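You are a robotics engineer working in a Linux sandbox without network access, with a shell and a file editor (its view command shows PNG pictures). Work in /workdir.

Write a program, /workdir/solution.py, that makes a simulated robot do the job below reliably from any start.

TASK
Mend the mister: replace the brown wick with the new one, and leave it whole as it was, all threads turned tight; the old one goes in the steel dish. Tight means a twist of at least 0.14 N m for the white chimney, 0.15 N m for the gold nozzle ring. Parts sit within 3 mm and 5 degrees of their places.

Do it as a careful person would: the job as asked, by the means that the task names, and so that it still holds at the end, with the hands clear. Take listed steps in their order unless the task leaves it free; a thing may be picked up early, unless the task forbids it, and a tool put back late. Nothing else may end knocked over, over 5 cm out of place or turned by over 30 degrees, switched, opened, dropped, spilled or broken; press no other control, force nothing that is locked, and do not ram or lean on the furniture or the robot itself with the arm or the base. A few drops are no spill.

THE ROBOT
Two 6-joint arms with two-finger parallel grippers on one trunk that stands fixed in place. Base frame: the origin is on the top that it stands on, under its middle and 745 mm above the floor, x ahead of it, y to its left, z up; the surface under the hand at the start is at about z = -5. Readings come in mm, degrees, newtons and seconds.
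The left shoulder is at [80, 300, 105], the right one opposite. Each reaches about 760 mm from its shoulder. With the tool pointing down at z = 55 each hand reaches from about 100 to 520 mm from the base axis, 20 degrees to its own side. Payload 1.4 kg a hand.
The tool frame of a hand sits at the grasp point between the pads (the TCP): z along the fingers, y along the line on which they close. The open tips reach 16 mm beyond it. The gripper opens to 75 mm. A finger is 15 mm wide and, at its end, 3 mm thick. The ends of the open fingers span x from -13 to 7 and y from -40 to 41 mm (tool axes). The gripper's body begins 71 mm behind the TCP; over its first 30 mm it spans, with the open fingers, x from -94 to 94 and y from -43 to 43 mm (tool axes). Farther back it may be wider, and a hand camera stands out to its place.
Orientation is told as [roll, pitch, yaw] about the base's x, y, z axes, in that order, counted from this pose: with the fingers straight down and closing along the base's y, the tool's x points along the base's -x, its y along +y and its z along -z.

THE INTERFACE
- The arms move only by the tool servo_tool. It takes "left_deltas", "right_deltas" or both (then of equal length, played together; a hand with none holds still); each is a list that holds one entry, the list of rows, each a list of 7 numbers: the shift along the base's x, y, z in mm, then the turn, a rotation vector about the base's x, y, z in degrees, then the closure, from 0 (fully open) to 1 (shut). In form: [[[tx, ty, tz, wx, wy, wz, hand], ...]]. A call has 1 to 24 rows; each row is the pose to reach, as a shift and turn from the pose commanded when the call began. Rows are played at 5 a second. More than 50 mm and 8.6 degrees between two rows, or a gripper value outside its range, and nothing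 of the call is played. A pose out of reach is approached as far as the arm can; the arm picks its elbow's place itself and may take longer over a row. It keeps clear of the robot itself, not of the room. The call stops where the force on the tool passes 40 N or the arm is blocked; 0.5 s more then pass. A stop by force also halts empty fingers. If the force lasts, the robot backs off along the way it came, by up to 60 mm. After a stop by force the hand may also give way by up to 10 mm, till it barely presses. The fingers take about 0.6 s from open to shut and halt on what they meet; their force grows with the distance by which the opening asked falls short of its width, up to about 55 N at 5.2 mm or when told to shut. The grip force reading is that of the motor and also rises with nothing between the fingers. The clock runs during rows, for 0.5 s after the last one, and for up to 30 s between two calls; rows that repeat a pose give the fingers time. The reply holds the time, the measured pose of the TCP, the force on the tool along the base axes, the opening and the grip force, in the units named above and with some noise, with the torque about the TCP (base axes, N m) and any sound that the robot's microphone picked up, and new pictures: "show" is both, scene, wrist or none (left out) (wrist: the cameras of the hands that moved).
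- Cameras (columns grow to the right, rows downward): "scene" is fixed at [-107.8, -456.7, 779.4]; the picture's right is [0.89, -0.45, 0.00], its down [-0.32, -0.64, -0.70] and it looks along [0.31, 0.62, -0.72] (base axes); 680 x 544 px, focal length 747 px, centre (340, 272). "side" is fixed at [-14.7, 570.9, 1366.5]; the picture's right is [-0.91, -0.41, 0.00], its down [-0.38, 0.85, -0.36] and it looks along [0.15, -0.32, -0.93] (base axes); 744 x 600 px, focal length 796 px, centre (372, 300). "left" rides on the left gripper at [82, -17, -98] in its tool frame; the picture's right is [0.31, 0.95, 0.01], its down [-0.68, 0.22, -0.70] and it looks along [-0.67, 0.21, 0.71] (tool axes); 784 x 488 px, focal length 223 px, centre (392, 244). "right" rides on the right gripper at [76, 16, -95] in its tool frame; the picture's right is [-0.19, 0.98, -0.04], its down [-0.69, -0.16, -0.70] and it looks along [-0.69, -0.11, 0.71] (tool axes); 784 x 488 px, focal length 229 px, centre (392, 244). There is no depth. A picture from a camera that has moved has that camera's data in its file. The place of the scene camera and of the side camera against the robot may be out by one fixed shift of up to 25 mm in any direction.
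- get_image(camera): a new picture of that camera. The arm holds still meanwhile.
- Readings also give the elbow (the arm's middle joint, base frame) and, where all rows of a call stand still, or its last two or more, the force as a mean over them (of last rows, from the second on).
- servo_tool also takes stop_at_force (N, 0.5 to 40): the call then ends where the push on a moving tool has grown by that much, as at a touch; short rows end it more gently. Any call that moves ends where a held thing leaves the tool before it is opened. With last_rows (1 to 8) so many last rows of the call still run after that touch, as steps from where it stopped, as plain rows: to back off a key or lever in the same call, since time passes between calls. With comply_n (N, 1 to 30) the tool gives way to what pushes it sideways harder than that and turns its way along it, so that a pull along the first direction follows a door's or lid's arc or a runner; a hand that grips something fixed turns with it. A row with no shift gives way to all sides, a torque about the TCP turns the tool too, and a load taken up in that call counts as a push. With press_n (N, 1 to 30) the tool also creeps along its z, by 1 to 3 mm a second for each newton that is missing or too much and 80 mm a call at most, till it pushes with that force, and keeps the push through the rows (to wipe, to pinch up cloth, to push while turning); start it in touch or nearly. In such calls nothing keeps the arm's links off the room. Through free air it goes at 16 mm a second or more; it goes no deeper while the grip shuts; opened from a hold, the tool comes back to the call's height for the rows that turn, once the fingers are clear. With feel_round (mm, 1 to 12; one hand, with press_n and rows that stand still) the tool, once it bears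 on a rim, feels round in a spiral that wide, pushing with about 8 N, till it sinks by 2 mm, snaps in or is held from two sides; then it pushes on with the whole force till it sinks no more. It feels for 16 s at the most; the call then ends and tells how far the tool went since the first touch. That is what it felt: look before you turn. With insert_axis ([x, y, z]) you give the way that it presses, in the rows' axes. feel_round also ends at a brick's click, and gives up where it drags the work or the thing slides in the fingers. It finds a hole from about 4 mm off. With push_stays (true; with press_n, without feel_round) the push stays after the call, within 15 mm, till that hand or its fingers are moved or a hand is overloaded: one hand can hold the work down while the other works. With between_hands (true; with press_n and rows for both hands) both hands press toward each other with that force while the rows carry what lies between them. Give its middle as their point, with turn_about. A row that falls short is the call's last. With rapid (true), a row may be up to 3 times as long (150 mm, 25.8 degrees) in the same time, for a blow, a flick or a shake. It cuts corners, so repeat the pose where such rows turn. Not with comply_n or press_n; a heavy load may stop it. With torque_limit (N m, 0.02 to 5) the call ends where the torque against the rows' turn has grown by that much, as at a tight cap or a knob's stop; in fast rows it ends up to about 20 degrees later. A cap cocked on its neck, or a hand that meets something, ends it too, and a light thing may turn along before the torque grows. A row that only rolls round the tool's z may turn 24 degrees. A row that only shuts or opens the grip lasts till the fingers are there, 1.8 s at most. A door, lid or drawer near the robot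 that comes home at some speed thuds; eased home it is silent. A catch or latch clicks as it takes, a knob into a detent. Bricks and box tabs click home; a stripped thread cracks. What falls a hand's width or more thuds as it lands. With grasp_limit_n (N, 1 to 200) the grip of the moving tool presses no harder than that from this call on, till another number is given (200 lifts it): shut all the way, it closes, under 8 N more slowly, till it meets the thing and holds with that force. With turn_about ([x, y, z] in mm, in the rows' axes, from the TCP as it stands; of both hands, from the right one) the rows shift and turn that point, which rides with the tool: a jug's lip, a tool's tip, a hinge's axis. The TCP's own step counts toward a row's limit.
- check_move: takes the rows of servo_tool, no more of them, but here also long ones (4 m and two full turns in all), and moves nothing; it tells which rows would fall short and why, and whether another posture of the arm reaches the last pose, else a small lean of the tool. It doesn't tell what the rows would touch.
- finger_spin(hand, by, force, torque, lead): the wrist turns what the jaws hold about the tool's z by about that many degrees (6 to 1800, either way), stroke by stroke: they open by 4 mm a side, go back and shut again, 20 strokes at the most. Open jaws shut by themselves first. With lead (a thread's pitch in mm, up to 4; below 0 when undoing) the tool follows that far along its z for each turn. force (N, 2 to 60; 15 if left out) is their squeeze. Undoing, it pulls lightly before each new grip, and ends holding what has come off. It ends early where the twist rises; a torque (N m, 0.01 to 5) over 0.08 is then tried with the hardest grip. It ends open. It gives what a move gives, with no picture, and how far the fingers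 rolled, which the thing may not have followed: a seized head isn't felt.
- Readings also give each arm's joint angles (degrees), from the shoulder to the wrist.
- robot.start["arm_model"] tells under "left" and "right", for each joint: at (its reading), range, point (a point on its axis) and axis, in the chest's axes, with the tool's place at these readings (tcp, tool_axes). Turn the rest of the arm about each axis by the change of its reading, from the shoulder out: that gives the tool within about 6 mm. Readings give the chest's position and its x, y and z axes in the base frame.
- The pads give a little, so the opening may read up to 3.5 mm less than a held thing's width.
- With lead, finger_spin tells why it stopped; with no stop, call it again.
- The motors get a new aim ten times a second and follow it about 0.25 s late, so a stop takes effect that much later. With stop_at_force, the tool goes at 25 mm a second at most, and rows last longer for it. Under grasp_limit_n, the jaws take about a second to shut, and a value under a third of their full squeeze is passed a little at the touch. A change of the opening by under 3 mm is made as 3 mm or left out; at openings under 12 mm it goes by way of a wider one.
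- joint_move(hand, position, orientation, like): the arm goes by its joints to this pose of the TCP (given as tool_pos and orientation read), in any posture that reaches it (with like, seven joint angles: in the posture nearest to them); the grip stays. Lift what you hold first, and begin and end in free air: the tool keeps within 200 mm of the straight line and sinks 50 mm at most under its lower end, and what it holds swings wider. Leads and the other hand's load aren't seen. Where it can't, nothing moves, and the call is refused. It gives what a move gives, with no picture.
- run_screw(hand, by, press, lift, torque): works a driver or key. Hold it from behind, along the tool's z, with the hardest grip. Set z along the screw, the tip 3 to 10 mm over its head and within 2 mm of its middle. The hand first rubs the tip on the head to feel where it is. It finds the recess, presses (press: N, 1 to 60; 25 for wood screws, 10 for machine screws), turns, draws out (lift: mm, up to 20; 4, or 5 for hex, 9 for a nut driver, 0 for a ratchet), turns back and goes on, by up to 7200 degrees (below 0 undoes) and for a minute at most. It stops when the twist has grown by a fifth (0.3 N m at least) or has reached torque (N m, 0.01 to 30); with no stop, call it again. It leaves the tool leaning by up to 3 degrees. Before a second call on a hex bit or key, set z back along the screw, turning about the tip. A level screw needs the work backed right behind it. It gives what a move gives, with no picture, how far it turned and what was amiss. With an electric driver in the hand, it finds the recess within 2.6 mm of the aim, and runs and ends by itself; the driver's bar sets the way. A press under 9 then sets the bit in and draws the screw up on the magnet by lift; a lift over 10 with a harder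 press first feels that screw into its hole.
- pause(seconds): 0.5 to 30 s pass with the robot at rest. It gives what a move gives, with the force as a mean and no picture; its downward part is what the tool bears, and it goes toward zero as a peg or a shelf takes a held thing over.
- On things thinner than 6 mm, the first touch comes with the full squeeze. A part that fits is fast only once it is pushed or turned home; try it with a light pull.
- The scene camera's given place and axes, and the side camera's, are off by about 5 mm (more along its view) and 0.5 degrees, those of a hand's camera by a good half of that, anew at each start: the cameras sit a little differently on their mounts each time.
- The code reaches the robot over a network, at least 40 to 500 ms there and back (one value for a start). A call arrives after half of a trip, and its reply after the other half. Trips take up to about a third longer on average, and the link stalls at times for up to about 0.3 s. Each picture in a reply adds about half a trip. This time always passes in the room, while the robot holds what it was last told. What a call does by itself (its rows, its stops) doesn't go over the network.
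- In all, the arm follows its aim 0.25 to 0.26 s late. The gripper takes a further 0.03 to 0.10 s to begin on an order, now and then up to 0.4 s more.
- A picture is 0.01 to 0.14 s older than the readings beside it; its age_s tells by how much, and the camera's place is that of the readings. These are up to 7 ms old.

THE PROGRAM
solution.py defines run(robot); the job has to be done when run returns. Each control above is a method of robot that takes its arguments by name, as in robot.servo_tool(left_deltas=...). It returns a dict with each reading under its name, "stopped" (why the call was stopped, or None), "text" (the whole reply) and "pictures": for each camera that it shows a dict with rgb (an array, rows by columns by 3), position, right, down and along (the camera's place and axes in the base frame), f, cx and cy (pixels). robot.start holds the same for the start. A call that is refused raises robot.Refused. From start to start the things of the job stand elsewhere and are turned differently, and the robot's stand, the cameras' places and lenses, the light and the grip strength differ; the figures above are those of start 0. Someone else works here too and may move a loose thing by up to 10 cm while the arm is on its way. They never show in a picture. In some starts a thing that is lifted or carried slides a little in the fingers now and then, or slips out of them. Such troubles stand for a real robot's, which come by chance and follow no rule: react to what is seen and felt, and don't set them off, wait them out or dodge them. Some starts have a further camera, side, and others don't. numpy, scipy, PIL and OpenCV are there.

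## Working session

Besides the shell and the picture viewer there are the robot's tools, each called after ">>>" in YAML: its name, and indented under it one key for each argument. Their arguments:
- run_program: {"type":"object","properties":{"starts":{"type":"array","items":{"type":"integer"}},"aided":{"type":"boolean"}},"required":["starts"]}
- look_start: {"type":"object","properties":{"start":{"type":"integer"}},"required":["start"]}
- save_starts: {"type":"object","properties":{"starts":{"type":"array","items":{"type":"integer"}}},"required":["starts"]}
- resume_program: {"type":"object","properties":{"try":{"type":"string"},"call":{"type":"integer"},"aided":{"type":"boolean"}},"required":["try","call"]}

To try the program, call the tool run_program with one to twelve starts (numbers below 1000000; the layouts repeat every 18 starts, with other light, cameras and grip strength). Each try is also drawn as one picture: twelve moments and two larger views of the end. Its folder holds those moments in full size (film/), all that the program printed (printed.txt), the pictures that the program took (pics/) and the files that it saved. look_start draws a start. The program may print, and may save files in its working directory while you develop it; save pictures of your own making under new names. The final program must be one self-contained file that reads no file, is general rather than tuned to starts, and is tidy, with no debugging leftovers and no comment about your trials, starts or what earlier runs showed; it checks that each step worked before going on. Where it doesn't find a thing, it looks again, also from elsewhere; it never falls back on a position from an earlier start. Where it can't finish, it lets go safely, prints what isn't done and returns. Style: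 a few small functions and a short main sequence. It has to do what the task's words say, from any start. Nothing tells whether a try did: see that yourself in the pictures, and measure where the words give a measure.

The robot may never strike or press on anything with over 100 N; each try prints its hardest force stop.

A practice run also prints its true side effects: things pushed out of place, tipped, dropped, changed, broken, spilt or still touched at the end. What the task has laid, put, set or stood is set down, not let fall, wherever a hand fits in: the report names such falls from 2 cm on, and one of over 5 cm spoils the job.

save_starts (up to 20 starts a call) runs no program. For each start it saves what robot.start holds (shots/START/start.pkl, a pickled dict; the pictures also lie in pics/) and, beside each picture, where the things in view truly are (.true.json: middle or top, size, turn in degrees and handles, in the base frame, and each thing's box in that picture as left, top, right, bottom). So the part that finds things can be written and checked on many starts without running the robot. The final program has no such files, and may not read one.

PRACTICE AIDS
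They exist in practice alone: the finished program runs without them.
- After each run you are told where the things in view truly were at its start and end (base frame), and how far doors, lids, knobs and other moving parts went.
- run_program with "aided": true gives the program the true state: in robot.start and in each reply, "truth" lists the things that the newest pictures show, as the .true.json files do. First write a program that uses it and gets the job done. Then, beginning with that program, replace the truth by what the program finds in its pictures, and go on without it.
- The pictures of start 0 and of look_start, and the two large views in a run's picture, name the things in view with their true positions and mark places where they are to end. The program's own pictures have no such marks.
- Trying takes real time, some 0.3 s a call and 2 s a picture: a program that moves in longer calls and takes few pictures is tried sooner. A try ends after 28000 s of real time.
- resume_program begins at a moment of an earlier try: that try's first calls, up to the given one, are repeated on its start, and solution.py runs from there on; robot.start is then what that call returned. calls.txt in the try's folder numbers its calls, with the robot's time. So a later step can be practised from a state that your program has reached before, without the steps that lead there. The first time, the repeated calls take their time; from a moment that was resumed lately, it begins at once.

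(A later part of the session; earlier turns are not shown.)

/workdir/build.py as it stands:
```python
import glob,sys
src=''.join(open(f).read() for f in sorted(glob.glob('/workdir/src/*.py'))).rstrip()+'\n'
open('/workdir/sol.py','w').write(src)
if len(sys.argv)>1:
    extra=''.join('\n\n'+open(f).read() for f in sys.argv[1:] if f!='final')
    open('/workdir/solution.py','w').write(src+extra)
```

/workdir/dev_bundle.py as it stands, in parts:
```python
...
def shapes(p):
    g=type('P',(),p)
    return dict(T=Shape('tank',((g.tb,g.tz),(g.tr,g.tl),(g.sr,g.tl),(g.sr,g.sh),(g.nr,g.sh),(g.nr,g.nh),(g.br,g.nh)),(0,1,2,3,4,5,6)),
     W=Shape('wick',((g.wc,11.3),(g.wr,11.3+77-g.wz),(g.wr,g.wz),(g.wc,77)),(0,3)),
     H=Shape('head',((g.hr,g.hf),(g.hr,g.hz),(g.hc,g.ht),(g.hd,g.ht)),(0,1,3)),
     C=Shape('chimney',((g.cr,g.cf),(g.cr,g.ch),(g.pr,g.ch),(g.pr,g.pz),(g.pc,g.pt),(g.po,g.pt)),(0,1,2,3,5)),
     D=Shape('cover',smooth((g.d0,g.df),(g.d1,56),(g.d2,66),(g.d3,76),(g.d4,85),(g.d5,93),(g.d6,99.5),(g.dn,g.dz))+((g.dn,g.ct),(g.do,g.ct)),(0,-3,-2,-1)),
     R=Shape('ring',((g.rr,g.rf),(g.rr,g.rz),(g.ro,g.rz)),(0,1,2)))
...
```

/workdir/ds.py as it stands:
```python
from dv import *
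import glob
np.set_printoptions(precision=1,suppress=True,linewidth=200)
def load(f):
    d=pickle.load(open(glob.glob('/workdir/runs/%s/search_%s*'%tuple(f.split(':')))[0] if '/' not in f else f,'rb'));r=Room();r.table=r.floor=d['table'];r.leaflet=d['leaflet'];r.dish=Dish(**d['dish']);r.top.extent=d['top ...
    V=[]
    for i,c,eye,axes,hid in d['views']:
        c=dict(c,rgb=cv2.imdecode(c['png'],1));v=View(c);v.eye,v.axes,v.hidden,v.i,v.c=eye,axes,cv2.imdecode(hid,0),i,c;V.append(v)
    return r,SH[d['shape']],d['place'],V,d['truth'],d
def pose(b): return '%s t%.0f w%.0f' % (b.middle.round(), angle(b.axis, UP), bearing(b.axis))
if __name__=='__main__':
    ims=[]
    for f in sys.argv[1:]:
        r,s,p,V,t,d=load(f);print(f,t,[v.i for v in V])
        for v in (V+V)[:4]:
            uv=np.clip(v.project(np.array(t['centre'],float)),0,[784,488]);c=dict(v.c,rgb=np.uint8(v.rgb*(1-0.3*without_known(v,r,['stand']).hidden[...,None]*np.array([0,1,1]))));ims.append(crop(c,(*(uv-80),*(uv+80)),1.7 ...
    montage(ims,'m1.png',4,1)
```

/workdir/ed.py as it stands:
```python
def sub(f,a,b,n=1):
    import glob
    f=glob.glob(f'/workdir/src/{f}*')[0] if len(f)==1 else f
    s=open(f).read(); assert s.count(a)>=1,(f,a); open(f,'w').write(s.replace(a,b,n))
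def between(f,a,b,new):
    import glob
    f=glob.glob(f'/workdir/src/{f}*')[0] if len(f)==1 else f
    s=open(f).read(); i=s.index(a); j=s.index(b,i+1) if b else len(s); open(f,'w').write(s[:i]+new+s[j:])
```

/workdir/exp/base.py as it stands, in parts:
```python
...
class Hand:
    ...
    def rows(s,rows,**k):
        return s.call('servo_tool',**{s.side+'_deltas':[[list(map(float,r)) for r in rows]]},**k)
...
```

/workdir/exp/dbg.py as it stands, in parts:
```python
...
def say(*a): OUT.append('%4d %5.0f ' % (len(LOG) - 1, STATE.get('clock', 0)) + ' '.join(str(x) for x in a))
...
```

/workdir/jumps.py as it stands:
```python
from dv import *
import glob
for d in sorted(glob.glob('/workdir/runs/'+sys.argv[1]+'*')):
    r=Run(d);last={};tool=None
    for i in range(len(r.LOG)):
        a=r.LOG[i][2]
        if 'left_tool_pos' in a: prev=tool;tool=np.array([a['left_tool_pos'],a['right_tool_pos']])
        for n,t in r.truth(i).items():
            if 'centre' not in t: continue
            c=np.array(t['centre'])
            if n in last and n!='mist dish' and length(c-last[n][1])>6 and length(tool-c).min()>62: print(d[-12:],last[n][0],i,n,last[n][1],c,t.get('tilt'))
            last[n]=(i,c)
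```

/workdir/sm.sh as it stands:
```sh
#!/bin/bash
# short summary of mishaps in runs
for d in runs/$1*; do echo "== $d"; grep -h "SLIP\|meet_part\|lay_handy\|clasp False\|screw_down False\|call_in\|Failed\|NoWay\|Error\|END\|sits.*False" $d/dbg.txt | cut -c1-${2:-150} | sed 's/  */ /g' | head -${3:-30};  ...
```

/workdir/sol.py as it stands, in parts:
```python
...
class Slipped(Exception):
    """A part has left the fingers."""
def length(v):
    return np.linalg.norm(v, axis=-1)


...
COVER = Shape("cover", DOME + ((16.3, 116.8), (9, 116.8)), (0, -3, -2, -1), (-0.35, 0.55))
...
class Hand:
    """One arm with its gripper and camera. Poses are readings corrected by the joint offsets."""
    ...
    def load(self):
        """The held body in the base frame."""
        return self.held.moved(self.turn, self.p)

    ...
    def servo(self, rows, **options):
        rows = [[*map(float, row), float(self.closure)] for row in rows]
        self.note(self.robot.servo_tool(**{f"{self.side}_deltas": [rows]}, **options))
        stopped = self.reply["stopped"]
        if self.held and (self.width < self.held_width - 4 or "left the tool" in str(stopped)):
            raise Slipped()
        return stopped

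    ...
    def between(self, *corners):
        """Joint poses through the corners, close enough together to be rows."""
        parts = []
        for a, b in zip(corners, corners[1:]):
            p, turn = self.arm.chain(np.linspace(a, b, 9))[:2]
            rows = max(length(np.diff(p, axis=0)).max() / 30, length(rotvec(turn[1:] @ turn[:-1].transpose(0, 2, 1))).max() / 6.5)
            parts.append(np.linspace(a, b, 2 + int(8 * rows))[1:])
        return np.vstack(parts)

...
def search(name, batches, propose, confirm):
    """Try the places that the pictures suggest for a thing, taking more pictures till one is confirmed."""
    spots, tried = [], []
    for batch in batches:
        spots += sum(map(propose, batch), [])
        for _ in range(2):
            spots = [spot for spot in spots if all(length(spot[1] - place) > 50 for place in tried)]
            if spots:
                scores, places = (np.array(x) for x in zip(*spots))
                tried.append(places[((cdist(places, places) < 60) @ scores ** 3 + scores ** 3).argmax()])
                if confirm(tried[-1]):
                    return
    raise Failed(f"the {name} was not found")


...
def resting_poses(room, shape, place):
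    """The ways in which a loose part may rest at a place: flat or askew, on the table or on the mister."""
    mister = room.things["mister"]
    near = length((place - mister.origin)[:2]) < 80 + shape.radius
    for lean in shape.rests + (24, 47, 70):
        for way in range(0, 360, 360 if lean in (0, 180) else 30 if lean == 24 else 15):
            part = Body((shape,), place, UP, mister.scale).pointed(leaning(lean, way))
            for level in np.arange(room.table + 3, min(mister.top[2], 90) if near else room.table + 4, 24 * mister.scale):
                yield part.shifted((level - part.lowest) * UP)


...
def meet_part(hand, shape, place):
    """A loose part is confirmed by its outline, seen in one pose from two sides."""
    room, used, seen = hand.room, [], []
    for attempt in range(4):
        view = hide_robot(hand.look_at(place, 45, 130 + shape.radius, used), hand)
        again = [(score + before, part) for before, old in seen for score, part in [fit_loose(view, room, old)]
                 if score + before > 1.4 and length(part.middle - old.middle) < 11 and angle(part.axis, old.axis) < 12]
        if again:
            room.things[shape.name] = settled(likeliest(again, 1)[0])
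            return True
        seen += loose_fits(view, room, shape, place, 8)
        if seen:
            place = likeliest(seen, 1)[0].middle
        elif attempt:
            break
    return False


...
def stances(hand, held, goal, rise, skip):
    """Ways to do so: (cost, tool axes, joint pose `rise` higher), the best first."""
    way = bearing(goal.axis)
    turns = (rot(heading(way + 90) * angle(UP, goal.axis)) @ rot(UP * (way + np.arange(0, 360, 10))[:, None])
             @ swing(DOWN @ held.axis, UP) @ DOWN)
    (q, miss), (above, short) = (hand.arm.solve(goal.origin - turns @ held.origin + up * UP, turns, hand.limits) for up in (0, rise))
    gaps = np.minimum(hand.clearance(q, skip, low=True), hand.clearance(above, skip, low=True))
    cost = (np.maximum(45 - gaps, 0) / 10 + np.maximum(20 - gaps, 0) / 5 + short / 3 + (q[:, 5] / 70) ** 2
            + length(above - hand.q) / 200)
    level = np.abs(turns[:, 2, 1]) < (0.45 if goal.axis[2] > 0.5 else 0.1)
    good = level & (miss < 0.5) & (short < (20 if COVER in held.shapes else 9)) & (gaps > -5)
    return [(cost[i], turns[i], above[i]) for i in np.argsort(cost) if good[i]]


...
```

```bash
cd /workdir && python3 - <<'E'
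from ed import *
sub('f',"score + before > 1.4","score + before > 1.5")
sub('f',"> 50 for place in tried)]","> 50 for place in tried[-4:])]")
sub('f',"30 if lean == 24 else 15","30 if lean < (30 if shape.radius < 5 else 90) else 15")
E
cat > exp/drop.py <<'E'
# forced slips within the first seconds of a lift
import random as _random
_play = Hand.play
DROPS = {'left': None, 'n': 0}
_pull = pull_off
def pull_off(h, name):
    if 'rng' not in DROPS: DROPS['rng'] = _random.Random(int(abs(h.camera).sum() * 1000) + SEED)
    R = DROPS['rng']; s = h.room.things[name].shapes[-1]; DROPS.setdefault(s.name, 0)
    DROPS['left'] = R.randrange(3, ROWS) if R.random() < CHANCE.get(s, REST) and DROPS[s.name] < (3 if s is COVER else 1) else None
    return _pull(h, name)
def play(h, path, **k):
    if h.held and DROPS['left'] is not None and not k:
        n = DROPS['left']; DROPS['left'] -= len(path)
        if DROPS['left'] < 0:
            DROPS['left'] = None; servo = h.robot.servo_tool; name = h.held.shapes[0].name; DROPS[name] += 1
            if n > 20: _play(h, path[:n - 10]); path = path[n - 10:]; n = 10
            def slack(**k):
                for row in k[h.side + '_deltas'][0][n:]: row[6] = float(1 - (h.width + 5) / 75)
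                return servo(**k)
            h.robot.servo_tool = slack
            try: _play(h, path[:n + 1])
            finally: del h.robot.servo_tool
            say('FORCED', name, n, len(path)); raise Slipped()
    return _play(h, path, **k)
Hand.play = play
SEED = 0; CHANCE = {COVER: 0.65}; REST = 0.1; ROWS = 28
E
python3 build.py exp/dbg.py exp/drop.py && python3 -c "import solution"
```

```text
(no output)
```

>>> run_program:
  starts: [30,31,33,34,36,42]
  aided: true

```text
start 30: the program ran to its end; ended at 618 s after 166 calls; force stops 0; side effects: none; picture: runs/021_start30/film.png
truly, at the start (base frame, mm): mister tank middle [145.0, 75.0, 30.0], turned -155.0 degrees; new wick middle [89.0, -102.0, 41.0], turned 114.0 degrees; wooden cover middle [145.0, 75.0, 82.0], turned -155.0 degrees; white chimney middle [145.0, 75.0, 89.0], turned -155.0 degrees; gold nozzle ring middle [145.0, 75.0, 126.0], turned -155.0 degrees; mist dish top [168.0, 553.0, 2.0], turned -57.0 degrees; mister leaflet middle [450.0, 201.0, 131.0], turned -97.0 degrees; steel dish middle [168.0, 553.0, 9.0], turned -57.0 degrees; wick stand middle [105.0, -120.0, 15.0], turned -81.0 degrees
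truly, at the end (base frame, mm): mister tank middle [145.0, 75.0, 30.0], turned -155.0 degrees; new wick middle [89.0, -102.0, 41.0], turned 114.0 degrees; black mist head middle [145.0, 74.0, 72.0], turned -155.0 degrees; wooden cover middle [315.0, 296.0, 35.0], turned 85.0 degrees; white chimney middle [145.0, 75.0, 89.0], turned -155.0 degrees; gold nozzle ring middle [241.0, 318.0, 5.0], turned -173.0 degrees; mist dish top [168.0, 553.0, 2.0], turned -57.0 degrees; mister leaflet middle [450.0, 201.0, 131.0], turned -97.0 degrees; wick stand middle [105.0, -120.0, 15.0], turned -81.0 degrees; steel dish middle [168.0, 553.0, 9.0], turned -57.0 degrees
The mister is not mended: the cover was not found.
[' cover at [1', ' cover at [2']  166   618 END cpu 322 pics 34

start 31: the program ran to its end; ended at 1069 s after 633 calls; force stops 0; side effects: none; picture: runs/021_start31/film.png
truly, at the start (base frame, mm): mister tank middle [180.0, 86.0, 27.0], turned -54.0 degrees; new wick middle [145.0, -54.0, 39.0], turned -46.0 degrees; wooden cover middle [180.0, 86.0, 80.0], turned -54.0 degrees; white chimney middle [180.0, 86.0, 88.0], turned -54.0 degrees; gold nozzle ring middle [180.0, 86.0, 125.0], turned -54.0 degrees; mist dish top [144.0, 475.0, 0.0], turned -70.0 degrees; mister leaflet middle [447.0, 242.0, 129.0], turned -99.0 degrees; steel dish middle [144.0, 475.0, 6.0], turned -70.0 degrees; wick stand middle [166.0, -74.0, 12.0], turned -73.0 degrees
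truly, at the end (base frame, mm): mister tank middle [179.0, 85.0, 27.0], turned -58.0 degrees; new wick middle [179.0, 85.0, 42.0], turned -12.0 degrees; wooden cover middle [179.0, 84.0, 80.0], turned 158.0 degrees; white chimney middle [179.0, 85.0, 88.0], turned -72.0 degrees; gold nozzle ring middle [179.0, 85.0, 125.0], turned -70.0 degrees; brown wick middle [135.0, 488.0, 5.0], turned -122.0 degrees; mist dish top [141.0, 476.0, 0.0], turned -69.0 degrees; mister leaflet middle [447.0, 242.0, 129.0], turned -99.0 degrees; wick stand middle [166.0, -74.0, 12.0], turned -73.0 degrees; steel dish middle [141.0, 476.0, 6.0], turned -69.0 degrees
[' new wick at', ' cover at [1']  633  1069 END cpu 124 pics 91

start 33: the program ran to its end; ended at 1402 s after 688 calls; force stops 0; side effects: none; picture: runs/021_start33/film.png
truly, at the start (base frame, mm): mister tank middle [148.0, 77.0, 22.0], turned -60.0 degrees; new wick middle [127.0, -95.0, 34.0], turned 147.0 degrees; wooden cover middle [148.0, 77.0, 75.0], turned -60.0 degrees; white chimney middle [148.0, 77.0, 82.0], turned -60.0 degrees; gold nozzle ring middle [148.0, 77.0, 119.0], turned -60.0 degrees; mist dish top [280.0, 475.0, -6.0], turned -100.0 degrees; mister leaflet middle [526.0, 121.0, 123.0], turned -98.0 degrees; steel dish middle [280.0, 475.0, 1.0], turned -100.0 degrees; wick stand middle [147.0, -110.0, 7.0], turned -76.0 degrees
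truly, at the end (base frame, mm): mister tank middle [152.0, 81.0, 22.0], turned -60.0 degrees; new wick middle [152.0, 81.0, 37.0], turned -179.0 degrees; wooden cover middle [152.0, 80.0, 75.0], turned -78.0 degrees; white chimney middle [152.0, 81.0, 82.0], turned 152.0 degrees; gold nozzle ring middle [152.0, 81.0, 119.0], turned -143.0 degrees; brown wick middle [283.0, 475.0, -1.0], turned -178.0 degrees; mist dish top [291.0, 472.0, -6.0], turned -98.0 degrees; mister leaflet middle [526.0, 121.0, 123.0], turned -98.0 degrees; wick stand middle [147.0, -110.0, 7.0], turned -76.0 degrees; steel dish middle [291.0, 472.0, 1.0], turned -98.0 degrees
[' cover at [1', ' chimney at ', ' old wick at', ' cover at [3']  688  1402 END cpu 207 pics 107

start 34: the program ran to its end; ended at 1314 s after 750 calls; force stops 0; side effects: none; picture: runs/021_start34/film.png
truly, at the start (base frame, mm): mister tank middle [163.0, 147.0, 28.0], turned -57.0 degrees; new wick middle [57.0, -114.0, 40.0], turned 45.0 degrees; wooden cover middle [163.0, 147.0, 84.0], turned -57.0 degrees; white chimney middle [163.0, 147.0, 92.0], turned -57.0 degrees; gold nozzle ring middle [163.0, 147.0, 132.0], turned -57.0 degrees; mist dish top [177.0, 518.0, -2.0], turned -90.0 degrees; mister leaflet middle [455.0, 118.0, 127.0], turned -98.0 degrees; steel dish middle [177.0, 518.0, 5.0], turned -90.0 degrees; wick stand middle [72.0, -127.0, 12.0], turned -94.0 degrees
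truly, at the end (base frame, mm): mister tank middle [156.0, 149.0, 28.0], turned -56.0 degrees; new wick middle [156.0, 149.0, 44.0], turned -14.0 degrees; wooden cover middle [156.0, 150.0, 84.0], turned 12.0 degrees; white chimney middle [156.0, 149.0, 92.0], turned -164.0 degrees; gold nozzle ring middle [156.0, 149.0, 132.0], turned 165.0 degrees; brown wick middle [168.0, 513.0, 4.0], turned -162.0 degrees; mist dish top [176.0, 521.0, -2.0], turned -90.0 degrees; mister leaflet middle [455.0, 118.0, 127.0], turned -98.0 degrees; steel dish middle [176.0, 521.0, 5.0], turned -90.0 degrees
[' cover at [1', ' cover at [1']  750  1314 END cpu 206 pics 106

start 36: the program ran to its end; ended at 1214 s after 623 calls; force stops 0; side effects: none; picture: runs/021_start36/film.png
truly, at the start (base frame, mm): mister tank middle [179.0, 45.0, 25.0], turned -55.0 degrees; new wick middle [131.0, -126.0, 36.0], turned 101.0 degrees; wooden cover middle [179.0, 45.0, 76.0], turned -55.0 degrees; white chimney middle [179.0, 45.0, 83.0], turned -55.0 degrees; gold nozzle ring middle [179.0, 45.0, 119.0], turned -55.0 degrees; mist dish top [289.0, 498.0, -1.0], turned -84.0 degrees; mister leaflet middle [515.0, 155.0, 128.0], turned -93.0 degrees; steel dish middle [289.0, 498.0, 6.0], turned -84.0 degrees; wick stand middle [112.0, -118.0, 11.0], turned -109.0 degrees
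truly, at the end (base frame, mm): mister tank middle [177.0, 47.0, 25.0], turned -55.0 degrees; new wick middle [177.0, 47.0, 39.0], turned 117.0 degrees; wooden cover middle [177.0, 47.0, 76.0], turned -135.0 degrees; white chimney middle [177.0, 47.0, 83.0], turned -103.0 degrees; gold nozzle ring middle [177.0, 47.0, 119.0], turned -154.0 degrees; brown wick middle [281.0, 506.0, 4.0], turned 27.0 degrees; mist dish top [289.0, 498.0, -1.0], turned -84.0 degrees; mister leaflet middle [515.0, 155.0, 128.0], turned -93.0 degrees; wick stand middle [112.0, -118.0, 11.0], turned -109.0 degrees; steel dish middle [289.0, 498.0, 6.0], turned -84.0 degrees
[' cover at [1']  623  1214 END cpu 93 pics 80

start 42: the program ran to its end; ended at 684 s after 377 calls; force stops 0; side effects: none; picture: runs/021_start42/film.png
truly, at the start (base frame, mm): mister tank middle [152.0, 42.0, 27.0], turned -130.0 degrees; new wick middle [36.0, -112.0, 39.0], turned -177.0 degrees; wooden cover middle [152.0, 42.0, 81.0], turned -130.0 degrees; white chimney middle [152.0, 42.0, 88.0], turned -130.0 degrees; gold nozzle ring middle [152.0, 42.0, 127.0], turned -130.0 degrees; mist dish top [249.0, 414.0, -2.0], turned -106.0 degrees; steel dish middle [249.0, 414.0, 5.0], turned -106.0 degrees; mister leaflet middle [472.0, 64.0, 127.0], turned -113.0 degrees; wick stand middle [50.0, -127.0, 11.0], turned -86.0 degrees
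truly, at the end (base frame, mm): mister tank middle [154.0, 43.0, 27.0], turned -127.0 degrees; new wick middle [139.0, 10.0, 56.0], turned 170.0 degrees; black mist head middle [269.0, 60.0, 6.0], turned -118.0 degrees; wooden cover middle [255.0, 179.0, 34.0], turned -39.0 degrees; white chimney middle [194.0, -76.0, 36.0], turned 134.0 degrees; gold nozzle ring middle [331.0, 283.0, 1.0], turned -146.0 degrees; mist dish top [249.0, 414.0, -2.0], turned -106.0 degrees; mister leaflet middle [472.0, 64.0, 127.0], turned -113.0 degrees; steel dish middle [249.0, 414.0, 5.0], turned -106.0 degrees
The mister is not mended: the fingers did not get hold of the new wick.
[' new wick at']  377   684 END cpu 104 pics 60
```

```bash
cd /workdir && ./sm.sh 021 150 16; grep -c FORCED runs/021*/dbg.txt; awk '/SLIP/{f++} f>1' runs/021_start30/dbg.txt | cut -c1-200 | grep loose | head -14; python3 jumps.py 021; python3 ds.py 021_start30: 021_start42: | cut -c1-200
```

```text
== runs/021_start30
 123 305 find_dropped SLIP cover at [158.5 66.7 136.7]
 138 333 find_dropped SLIP cover at [236.4 152.5 198.1]
 142 339 sits cover False [1.0, 0.53] off [ -1.7 4.6 -13.6] lean 3.6
 144 346 sits cover False [0.99, 0.44] off [ 3.7 -5.3 -13.3] lean 1.1
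 search(shape.name, look_round(hand, [], targets, 270), propose, lambda spot: meet_part(hand, shape, spot))
 raise Failed(f"the {name} was not found")
<run_path>.Failed: the cover was not found
 166 618 END
== runs/021_start31
 279 520 find_dropped SLIP new wick at [127. -57.5 89.1]
 486 820 find_dropped SLIP cover at [194.3 -43.9 157.3]
 494 859 meet_part True [253. -38. 42.] t0 w0 T[265. -40. 34.] t0 y-172.0
 633 1069 END
== runs/021_start33
 122 297 find_dropped SLIP cover at [158.1 80.2 100. ]
 230 496 find_dropped SLIP chimney at [207.5 222.8 130.5]
 238 534 meet_part True [228. 306. 14.] t105 w71 T[223. 303. 9.] t105 y-7.0
 270 593 find_dropped SLIP old wick at [262.6 161.4 122.2]
 283 636 meet_part False T[231. 134. 25.] t0 y-32.0
 292 665 meet_part False T[231. 134. 25.] t0 y-32.0 old
 299 697 meet_part True [239. 137. 31.] t0 w0 T[231. 134. 25.] t0 y-32.0
 542 1116 find_dropped SLIP cover at [303.3 193.7 55.6]
 550 1164 meet_part True [325. 200. 31.] t0 w0 T[317. 192. 29.] t0 y-6.0
 688 1402 END
== runs/021_start34
 279 525 call_in right
 548 937 find_dropped SLIP cover at [192.1 4.3 147.7]
 556 979 meet_part True [171. -15. 42.] t0 w0 T[181. -12. 35.] t0 y-30.0
 569 997 find_dropped SLIP cover at [189.5 3.4 103.5]
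 577 1047 meet_part True [176. 10. 42.] t0 w0 T[186. 12. 35.] t0 y-8.0
 622 1112 sits cover False [0.6, 0.7] off [-0.2 -0.2 5.5] lean 1.4
 750 1314 END
== runs/021_start36
 123 307 find_dropped SLIP cover at [183.3 48. 126.7]
 623 1214 END
== runs/021_start42
 274 511 call_in right
 310 580 find_dropped SLIP new wick at [158. 42.1 103.8]
 314 585 sits new wick False [0.76, 0.48] off [-2.5 -2.2 -6.6] lean 2.5
 316 592 sits new wick False [0.72, 0.49] off [ 1.9 0.2 -4.5] lean 2.1
 322 612 meet_part True [144. 8. 59.] t90 w74 T[139. 10. 56.] t110 y169.0
 336 635 clasp False F[-1.2 1.8 -0.5] Tz-0.06 w30.1 miss [-6.7 -1.6 -0.3]
 350 650 clasp False F[0.6 2.1 7.2] Tz-0.04 w30.1 miss [-6.8 -0.5 0.2]
 369 670 clasp False F[-1. 3.4 1.9] Tz0.00 w30.1 miss [-5.2 0.6 -0.2]
 raise Failed(f"the fingers did not get hold of the {name}")
<run_path>.Failed: the fingers did not get hold of the new wick
 377 684 END
runs/021_start30/dbg.txt:2
runs/021_start31/dbg.txt:2
runs/021_start33/dbg.txt:4
runs/021_start34/dbg.txt:2
runs/021_start36/dbg.txt:1
runs/021_start42/dbg.txt:1
    find_loose(hand, shape, lost.middle)
  File "solution.py", line 1939, in find_loose
  File "solution.py", line 1242, in find_loose
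/021_start30 137 138 wooden cover [142.  72. 201.] [316. 292.  39.] 118
/021_start31 278 279 new wick [144. -54.  39.] [145. -61.  39.] 1
/021_start31 485 486 wooden cover [209. -60. 130.] [265. -40.  34.] 0
/021_start33 229 230 white chimney [150.  82. 148.] [222. 301.   9.] 99
/021_start33 269 270 brown wick [150.  80. 106.] [231. 134.  25.] 0
/021_start33 409 410 steel dish [279. 474.   3.] [288. 471.   1.] 0
/021_start33 369 460 brown wick [274. 479.  -1.] [283. 475.  -1.] 90
/021_start33 541 542 wooden cover [293. 190.  29.] [317. 192.  29.] 0
/021_start34 167 168 mister tank [162. 147.  28.] [156. 147.  29.] 1
/021_start34 547 548 wooden cover [218.  -1.  67.] [181. -12.  35.] 0
/021_start34 568 569 wooden cover [179. -13.  68.] [186.  12.  35.] 0
/021_start42 309 310 new wick [156.  49. 102.] [139.  10.  58.] 118
021_start30: {'name': 'wooden cover', 'centre': [315.0, 296.0, 35.0], 'size': [109.0, 109.0, 75.0], 'yaw': 85.0, 'tilt': 127, 'foot_top_z': [-43.0, 112.0], 'i': 162} [146, 149, 151, 154, 156, 158, 160
021_start42: {'name': 'new wick', 'centre': [139.0, 10.0, 56.0], 'size': [10.0, 10.0, 71.0], 'yaw': 169.0, 'tilt': 110, 'foot_top_z': [38.0, 74.0], 'i': 322} [318, 320, 322]
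```

View /workdir/m1.png

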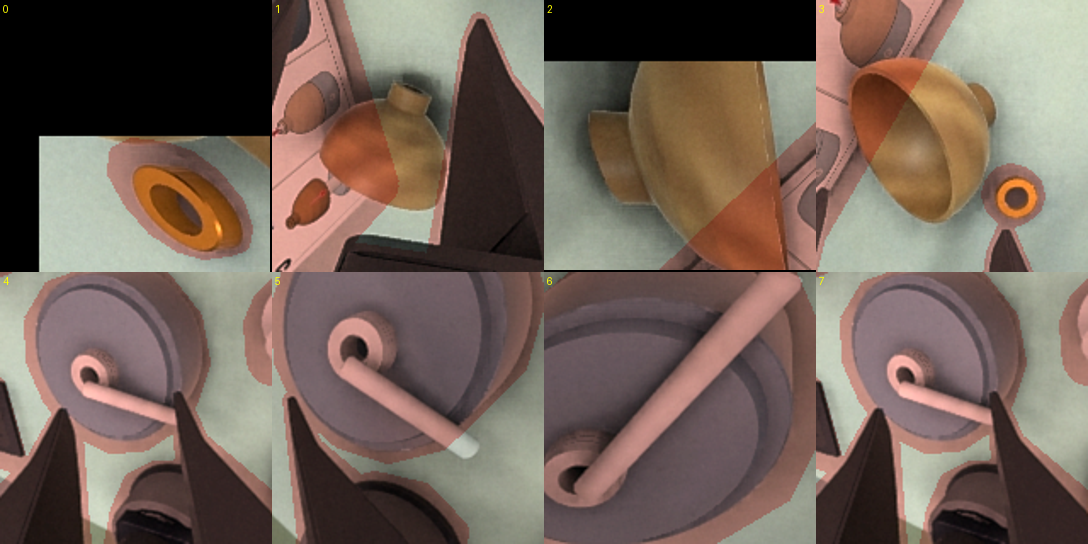

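```bash
cd /workdir && python3 - <<'E'
from ed import *
sub('g',"""    cost = (np.maximum(45 - gaps, 0) / 10 + np.maximum(20 - gaps, 0) / 5 + short / 3 + (q[:, 5] / 70) ** 2
            + length(above - hand.q) / 200)
""","""    cost = np.interp(gaps, (-5, 0, 20, 45), (80, 8.5, 2.5, 0)) + short / 3 + (q[:, 5] / 70) ** 2 + length(above - hand.q) / 200
""")
sub('e',"2 + int(8 * rows))[1:])","2 + int(rows * (13 if self.held else 8)))[1:])")
sub('e','close enough together to be rows."""','close enough together to be rows; closer with a load."""')
E
python3 build.py exp/dbg.py && python3 -c "import solution"; rm -rf runs/00[4-9]* runs/01[0-5]*/pics
```

```text
(no output)
```

>>> run_program:
  starts: [39,40,44,48,49,50,51,52,53,54,60,62]
  aided: true

```text
start 39: the simulator could not run this start; take another

start 40: the program ran to its end; ended at 293 s after 57 calls; force stops 0; side effects: none; picture: runs/022_start40/film.png
truly, at the start (base frame, mm): mister tank middle [140.0, -49.0, 30.0], turned -86.0 degrees; new wick middle [213.0, -210.0, 43.0], turned -36.0 degrees; wooden cover middle [140.0, -49.0, 86.0], turned -86.0 degrees; white chimney middle [140.0, -49.0, 93.0], turned -86.0 degrees; gold nozzle ring middle [140.0, -49.0, 132.0], turned -86.0 degrees; mist dish top [184.0, 400.0, 2.0], turned -99.0 degrees; mister leaflet middle [486.0, 90.0, 130.0], turned -101.0 degrees; wick stand middle [198.0, -227.0, 15.0], turned -95.0 degrees; steel dish middle [184.0, 400.0, 8.0], turned -99.0 degrees
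truly, at the end (base frame, mm): mister tank middle [140.0, -49.0, 30.0], turned -86.0 degrees; new wick middle [213.0, -210.0, 43.0], turned -36.0 degrees; wooden cover middle [140.0, -49.0, 86.0], turned -86.0 degrees; white chimney middle [140.0, -49.0, 93.0], turned -86.0 degrees; gold nozzle ring middle [140.0, -49.0, 132.0], turned -86.0 degrees; mist dish top [184.0, 400.0, 2.0], turned -99.0 degrees; mister leaflet middle [486.0, 90.0, 130.0], turned -101.0 degrees; steel dish middle [184.0, 400.0, 8.0], turned -99.0 degrees; wick stand middle [198.0, -227.0, 15.0], turned -95.0 degrees
The mister is not mended: the dish was not found.
[]   57   293 END cpu 130 pics 23

start 44: the simulator could not run this start; take another

start 48: the simulator could not run this start; take another

start 49: the simulator could not run this start; take another

start 50: the simulator could not run this start; take another

start 51: the program ran to its end; ended at 991 s after 421 calls; force stops 0; side effects: none; picture: runs/022_start51/film.png
truly, at the start (base frame, mm): mister tank middle [148.0, 77.0, 22.0], turned -60.0 degrees; new wick middle [127.0, -95.0, 34.0], turned 147.0 degrees; wooden cover middle [148.0, 77.0, 75.0], turned -60.0 degrees; white chimney middle [148.0, 77.0, 82.0], turned -60.0 degrees; gold nozzle ring middle [148.0, 77.0, 119.0], turned -60.0 degrees; mist dish top [280.0, 475.0, -6.0], turned -100.0 degrees; mister leaflet middle [526.0, 121.0, 123.0], turned -98.0 degrees; steel dish middle [280.0, 475.0, 1.0], turned -100.0 degrees; wick stand middle [147.0, -110.0, 7.0], turned -76.0 degrees
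truly, at the end (base frame, mm): mister tank middle [147.0, 80.0, 22.0], turned -54.0 degrees; new wick middle [168.0, 189.0, -5.0], turned 0.0 degrees; black mist head middle [244.0, 151.0, 2.0], turned -37.0 degrees; wooden cover middle [288.0, 238.0, 29.0], turned 29.0 degrees; white chimney middle [261.0, 2.0, 31.0], turned -173.0 degrees; gold nozzle ring middle [289.0, 92.0, -3.0], turned -159.0 degrees; brown wick middle [274.0, 465.0, -1.0], turned -177.0 degrees; mist dish top [280.0, 476.0, -6.0], turned -100.0 degrees; mister leaflet middle [526.0, 121.0, 123.0], turned -98.0 degrees; wick stand middle [147.0, -110.0, 7.0], turned -76.0 degrees; steel dish middle [280.0, 476.0, 1.0], turned -100.0 degrees
The mister is not mended: the new wick does not go on.
[]  421   990 END cpu 135 pics 62

start 52: the simulator could not run this start; take another

start 53: the program did not end by itself; ended at 75 s after 22 calls; force stops 0; side effects: none; picture: runs/022_start53/film.png
truly, at the start (base frame, mm): mister tank middle [170.0, -44.0, 27.0], turned 74.0 degrees; new wick middle [52.0, 119.0, 40.0], turned 101.0 degrees; wooden cover middle [170.0, -44.0, 83.0], turned 74.0 degrees; white chimney middle [170.0, -44.0, 91.0], turned 74.0 degrees; gold nozzle ring middle [170.0, -44.0, 131.0], turned 74.0 degrees; mist dish top [192.0, -467.0, -2.0], turned 76.0 degrees; steel dish middle [192.0, -467.0, 5.0], turned 76.0 degrees; wick stand middle [52.0, 119.0, 11.0], turned 97.0 degrees
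truly, at the end (base frame, mm): mister tank middle [170.0, -44.0, 27.0], turned 74.0 degrees; new wick middle [52.0, 119.0, 40.0], turned 101.0 degrees; wooden cover middle [170.0, -44.0, 83.0], turned 74.0 degrees; white chimney middle [170.0, -44.0, 91.0], turned 74.0 degrees; gold nozzle ring middle [170.0, -44.0, 131.0], turned 74.0 degrees; mist dish top [192.0, -467.0, -2.0], turned 76.0 degrees; wick stand middle [52.0, 119.0, 11.0], turned 97.0 degrees

start 54: the simulator could not run this start; take another

start 60: the program ran to its end; ended at 981 s after 450 calls; force stops 0; side effects: none; picture: runs/022_start60/film.png
truly, at the start (base frame, mm): mister tank middle [152.0, 42.0, 27.0], turned -130.0 degrees; new wick middle [36.0, -112.0, 39.0], turned -177.0 degrees; wooden cover middle [152.0, 42.0, 81.0], turned -130.0 degrees; white chimney middle [152.0, 42.0, 88.0], turned -130.0 degrees; gold nozzle ring middle [152.0, 42.0, 127.0], turned -130.0 degrees; mist dish top [249.0, 414.0, -2.0], turned -106.0 degrees; steel dish middle [249.0, 414.0, 5.0], turned -106.0 degrees; mister leaflet middle [472.0, 64.0, 127.0], turned -113.0 degrees; wick stand middle [50.0, -127.0, 11.0], turned -86.0 degrees
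truly, at the end (base frame, mm): mister tank middle [155.0, 45.0, 27.0], turned -125.0 degrees; new wick middle [256.0, -150.0, -1.0], turned -5.0 degrees; black mist head middle [264.0, 43.0, 6.0], turned -105.0 degrees; wooden cover middle [267.0, 161.0, 34.0], turned -69.0 degrees; white chimney middle [204.0, -78.0, 36.0], turned 84.0 degrees; gold nozzle ring middle [357.0, 264.0, 1.0], turned -157.0 degrees; brown wick middle [260.0, 417.0, 3.0], turned 173.0 degrees; mist dish top [249.0, 414.0, -2.0], turned -106.0 degrees; mister leaflet middle [472.0, 64.0, 127.0], turned -113.0 degrees; steel dish middle [249.0, 414.0, 5.0], turned -106.0 degrees
The mister is not mended: the new wick does not go on.
[]  450   981 END cpu 153 pics 70

start 62: the simulator could not run this start; take another
```

```bash
cd /workdir; ls runs | grep 022; ls runs/022_start53; tail -3 runs/022_start53/printed.txt runs/022_start53/calls.txt | cut -c1-200; cut -c1-210 runs/022_start40/dbg.txt | sed -n '8,30p'; awk '/put_back new wick/{f=1} f' runs/022_start51/dbg.txt | cut -c1-260 | head -24
```

```text
022_start39
022_start40
022_start44
022_start48
022_start49
022_start50
022_start51
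022_start52
022_start53
022_start54
022_start60
022_start62
calls.txt
film
film.png
pics
printed.txt
solution.py
  16    74    fit_offsets 6 0.76 off [-0.7  0.2 -0.4  2.2 -0.2  0.8] at [134.8 -48.5  36.2] s 1.082 misfit 1.7 T[140. -49.  30.] t0 y-86.0 s 1.086
  18    88    find_leaflet 0.86 [478.   92.    3.5] -100 T[486.  90. 130.] t0 y-101.0
  18    88 meet_stand [ 184.5 -232.5   13.5]
  20   122    fit_thing stand r30 0.98 moved 20.1 at [ 206.9 -212.    48.4] T[ 213. -210.   43.] t0 y-36.0
  22   130    fit_thing stand r30 0.96 moved 32.4 at [ 206.4 -211.6   48.2] T[ 213. -210.   43.] t0 y-36.0
  24   165    meet_dish False at [-391.5  -19.5   24.5]: 0.28 [ -85.5 -748.5   24.5] 90 [138 117] T[184. 400.   8.] t0 y-99.0
  26   172    meet_dish False at [178.5 397.5  24.5]: 0.36 [178.5 385.5  24.5] 90 [138 102] T[184. 400.   8.] t0 y-99.0
  30   186    meet_dish False at [ 178.5 -616.5   24.5]: 0.27 [ 373.5 -526.5   24.5] 0 [138 102] T[184. 400.   8.] t0 y-99.0
  32   192    meet_dish False at [ 358.5 -532.5   24.5]: 0.23 [ -97.5 -199.5   24.5] 90 [138 117] T[184. 400.   8.] t0 y-99.0
  45   248       ! None | right hand out of reach, approached as far as the arm can: row 9 (row 9: the arm can't take that pose from this posture; short by 9.0 mm and 1.0 degrees)
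  50   268       ! None | right hand out of reach, approached as far as the arm can: row 6 (row 6: joint 4 at its end (1 is at the shoulder); short by 7.0 mm and 3.0 degrees)
  54   282 give_up FAILED Traceback (most recent call last):
  File "solution.py", line 1829, in run
    hand = explore(robot, hands)
  File "solution.py", line 1159, in explore
    search("dish", look_round(hand, views), lambda view: dish_spots(view, room), lambda place: meet_dish(hand, place))
    ~~~~~~^^^^^^^^^^^^^^^^^^^^^^^^^^^^^^^^^^^^^^^^^^^^^^^^^^^^^^^^^^^^^^^^^^^^^^^^^^^^^^^^^^^^^^^^^^^^^^^^^^^^^^^^^^^^
  File "solution.py", line 1021, in search
    raise Failed(f"the {name} was not found")
<run_path>.Failed: the dish was not found

  57   293 END
 283   712 put_back new wick ==========
 286   720    fit_thing stand r0 0.93 moved 3.8 at [132.7 -91.8  46.7] T[127. -95.  34.] t0 y147.0
 288   724    reach_for q [ 78.  10. 104.  36.  84. -10.] tilt 30 gap 54
 289   724    fit_thing stand r0 0.86 moved 2.7 at [134.1 -91.7  44.3] T[127. -95.  34.] t0 y147.0
 291   730    clasp True F[-1.   0.6 -0.1] Tz0.02 w9.0 miss [ 5.1  0.1 -1.8]
 292   732    pull_off True 
 294   736    fit_held new wick [0.74, 0.86] tool [12.  -0.4 32.8] ax [-25.5  -0.6] world [161.4  72.8 110.8] T[152.  70. 102.] t2 y-173.0
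 294   736    fit_thing mister r0 0.85 moved 1.4 at [159.6  77.8  28.3] T[150.  79.  22.] t0 y-57.0
 298   742    fit_held new wick [0.88, 0.9] tool [12.1 -0.5 32.9] ax [-25.4  -0.2] world [159.5  77.4 102.6] T[152.  75.  94.] t3 y-173.0
 298   742    fit_thing mister r0 0.79 moved 2.2 at [157.6  77.2  27.7] T[150.  79.  22.] t0 y-57.0
 311   764       ! stopped in row 5 (left hand): the force on the tool changed by as much as was asked; the commanded pose now lies on the row's line, as far along as the tool got | 
 312   766       ! stopped in row 3 (left hand): the force on the tool changed by as much as was asked; the commanded pose now lies on the row's line, as far along as the tool got | 
 313   768       ! stopped in row 3 (left hand): the force on the tool changed by as much as was asked; the commanded pose now lies on the row's line, as far along as the tool got | 
 313   768    lower 52.9(0.4)+0 51.2(0.7)+3 48.8(1.1)+1 46.8(1.1)+2 43.6(1.0)+1 40.9(1.1)+2 35.0(0.9)+2 23.9(1.7)+3 15.5(1.9)-1 14.9(2.2)-1 13.6(2.0)-1
 314   771 find_again mister
 316   777    fit_thing mister r20 0.82 moved 2.5 at [156.5  79.3  28.3] T[150.  79.  22.] t0 y-57.0
 318   781    fit_held new wick [0.99, 0.97] tool [12.1 -0.6 33. ] ax [-25.2  -0.3] world [155.3  79.2 108.5] T[145.  75. 100.] t3 y146.0
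 318   781    fit_thing mister r0 0.83 moved 2.7 at [158.4  77.7  27.5] T[150.  79.  22.] t0 y-57.0
 320   784    fit_held new wick [0.95, 0.95] tool [12.2 -0.7 33.1] ax [-25.3  -0.4] world [158.2  77.6 101.3] T[148.  74.  93.] t3 y147.0
 320   784    fit_thing mister r0 0.85 moved 0.4 at [158.3  78.   27.6] T[150.  79.  22.] t0 y-57.0
 329   799       ! stopped in row 4 (left hand): the force on the tool changed by as much as was asked; the commanded pose now lies on the row's line, as far along as the tool got | 
 330   801       ! stopped in row 3 (left hand): the force on the tool changed by as much as was asked; the commanded pose now lies on the row's line, as far along as the tool got | 
 331   803       ! stopped in row 4 (left hand): the force on the tool changed by as much as was asked; the commanded pose now lies on the row's line, as far along as the tool got | 
 331   803    lower 51.9(0.5)+2 49.8(0.8)+2 47.6(1.2)+1 45.2(1.3)+0 42.3(1.1)+2 36.8(1.1)+2 26.2(1.1)+2 24.5(1.4)-0 24.1(1.2)+4 21.7(1.6)-3tail: option used in invalid context -- 3
```

```bash
cd /workdir && awk '/put_back new wick/{f=1} f' runs/022_start60/dbg.txt | cut -c1-260 | sed -n '8,26p'; free -g
```

```text
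 306   734    fit_offsets 6 0.73 off [-0.2  0.4  0.8 -1.3  0.4  1.8] at [158.2  44.7  24.2] s 1.062 misfit 3.0 T[154.  44.  27.] t0 y-125.0 s 1.076
 309   739    fit_thing stand r0 0.97 moved 1.3 at [  42.4 -113.5   42.3] T[  36. -112.   39.] t0 y-177.0
 312   744    reach_for q [ 83. -30. 137.  55.  65. -52.] tilt 30 gap 50
 313   744    fit_thing stand r0 0.92 moved 1.7 at [  41.9 -114.3   40.8] T[  36. -112.   39.] t0 y-177.0
 317   752    clasp True F[0.8 0.6 1.3] Tz0.01 w9.2 miss [ 5.5  0.3 -0.1]
 318   755    pull_off True 
 320   759    fit_held new wick [0.7, 0.69] tool [15.1  0.  32.5] ax [-29.2   0.2] world [159.9  43.6 112.4] T[154.  47. 109.] t1 y125.0
 320   759    fit_thing mister r0 0.80 moved 3.7 at [161.5  45.6  26.5] T[154.  44.  27.] t0 y-125.0
 325   766    fit_held new wick [0.79, 0.8] tool [14.9  0.  32. ] ax [-29.4  -0.1] world [161.3  45.6 103. ] T[157.  49.  99.] t1 y124.0
 325   766    fit_thing mister r0 0.80 moved 2.0 at [159.5  45.8  26.7] T[154.  44.  27.] t0 y-125.0
 337   783    lower 55.3(1.1)+6 54.7(1.9)+9 54.7(1.8)+12 54.3(2.4)+11 54.1(3.8)+12 54.8(4.1)+4
 338   784 find_again mister
 340   787    fit_thing mister r20 0.68 moved 2.9 at [161.5  47.5  25.6] T[154.  44.  27.] t0 y-125.0
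 342   790    fit_held new wick [0.74, 0.78] tool [17.6  0.1 32.8] ax [-30.3   0.1] world [158.8  41.6 105.2] T[154.  44. 104.] t5 y124.0
 342   790    fit_thing mister r0 0.77 moved 2.1 at [160.1  46.1  26.3] T[154.  44.  27.] t0 y-125.0
 345   793    fit_held new wick [0.81, 0.75] tool [17.7  0.1 32.8] ax [-30.3   0.1] world [159.8  46.2 102.6] T[155.  48. 101.] t3 y125.0
 345   793    fit_thing mister r0 0.80 moved 0.4 at [160.   46.2  26.7] T[154.  44.  27.] t0 y-125.0
 358   813       ! stopped in row 5 (right hand): the force on the tool changed by as much as was asked; the commanded pose now lies on the row's line, as far along as the tool got | 
 359   814       ! stopped in row 3 (right hand): the force on the tool changed by as much as was asked; the commanded pose now lies on the row's line, as far along as the tool got | 
               total        used        free      shared  buff/cache   available
Mem:               3           0           3           0           0           3
Swap:              0           0           0
```

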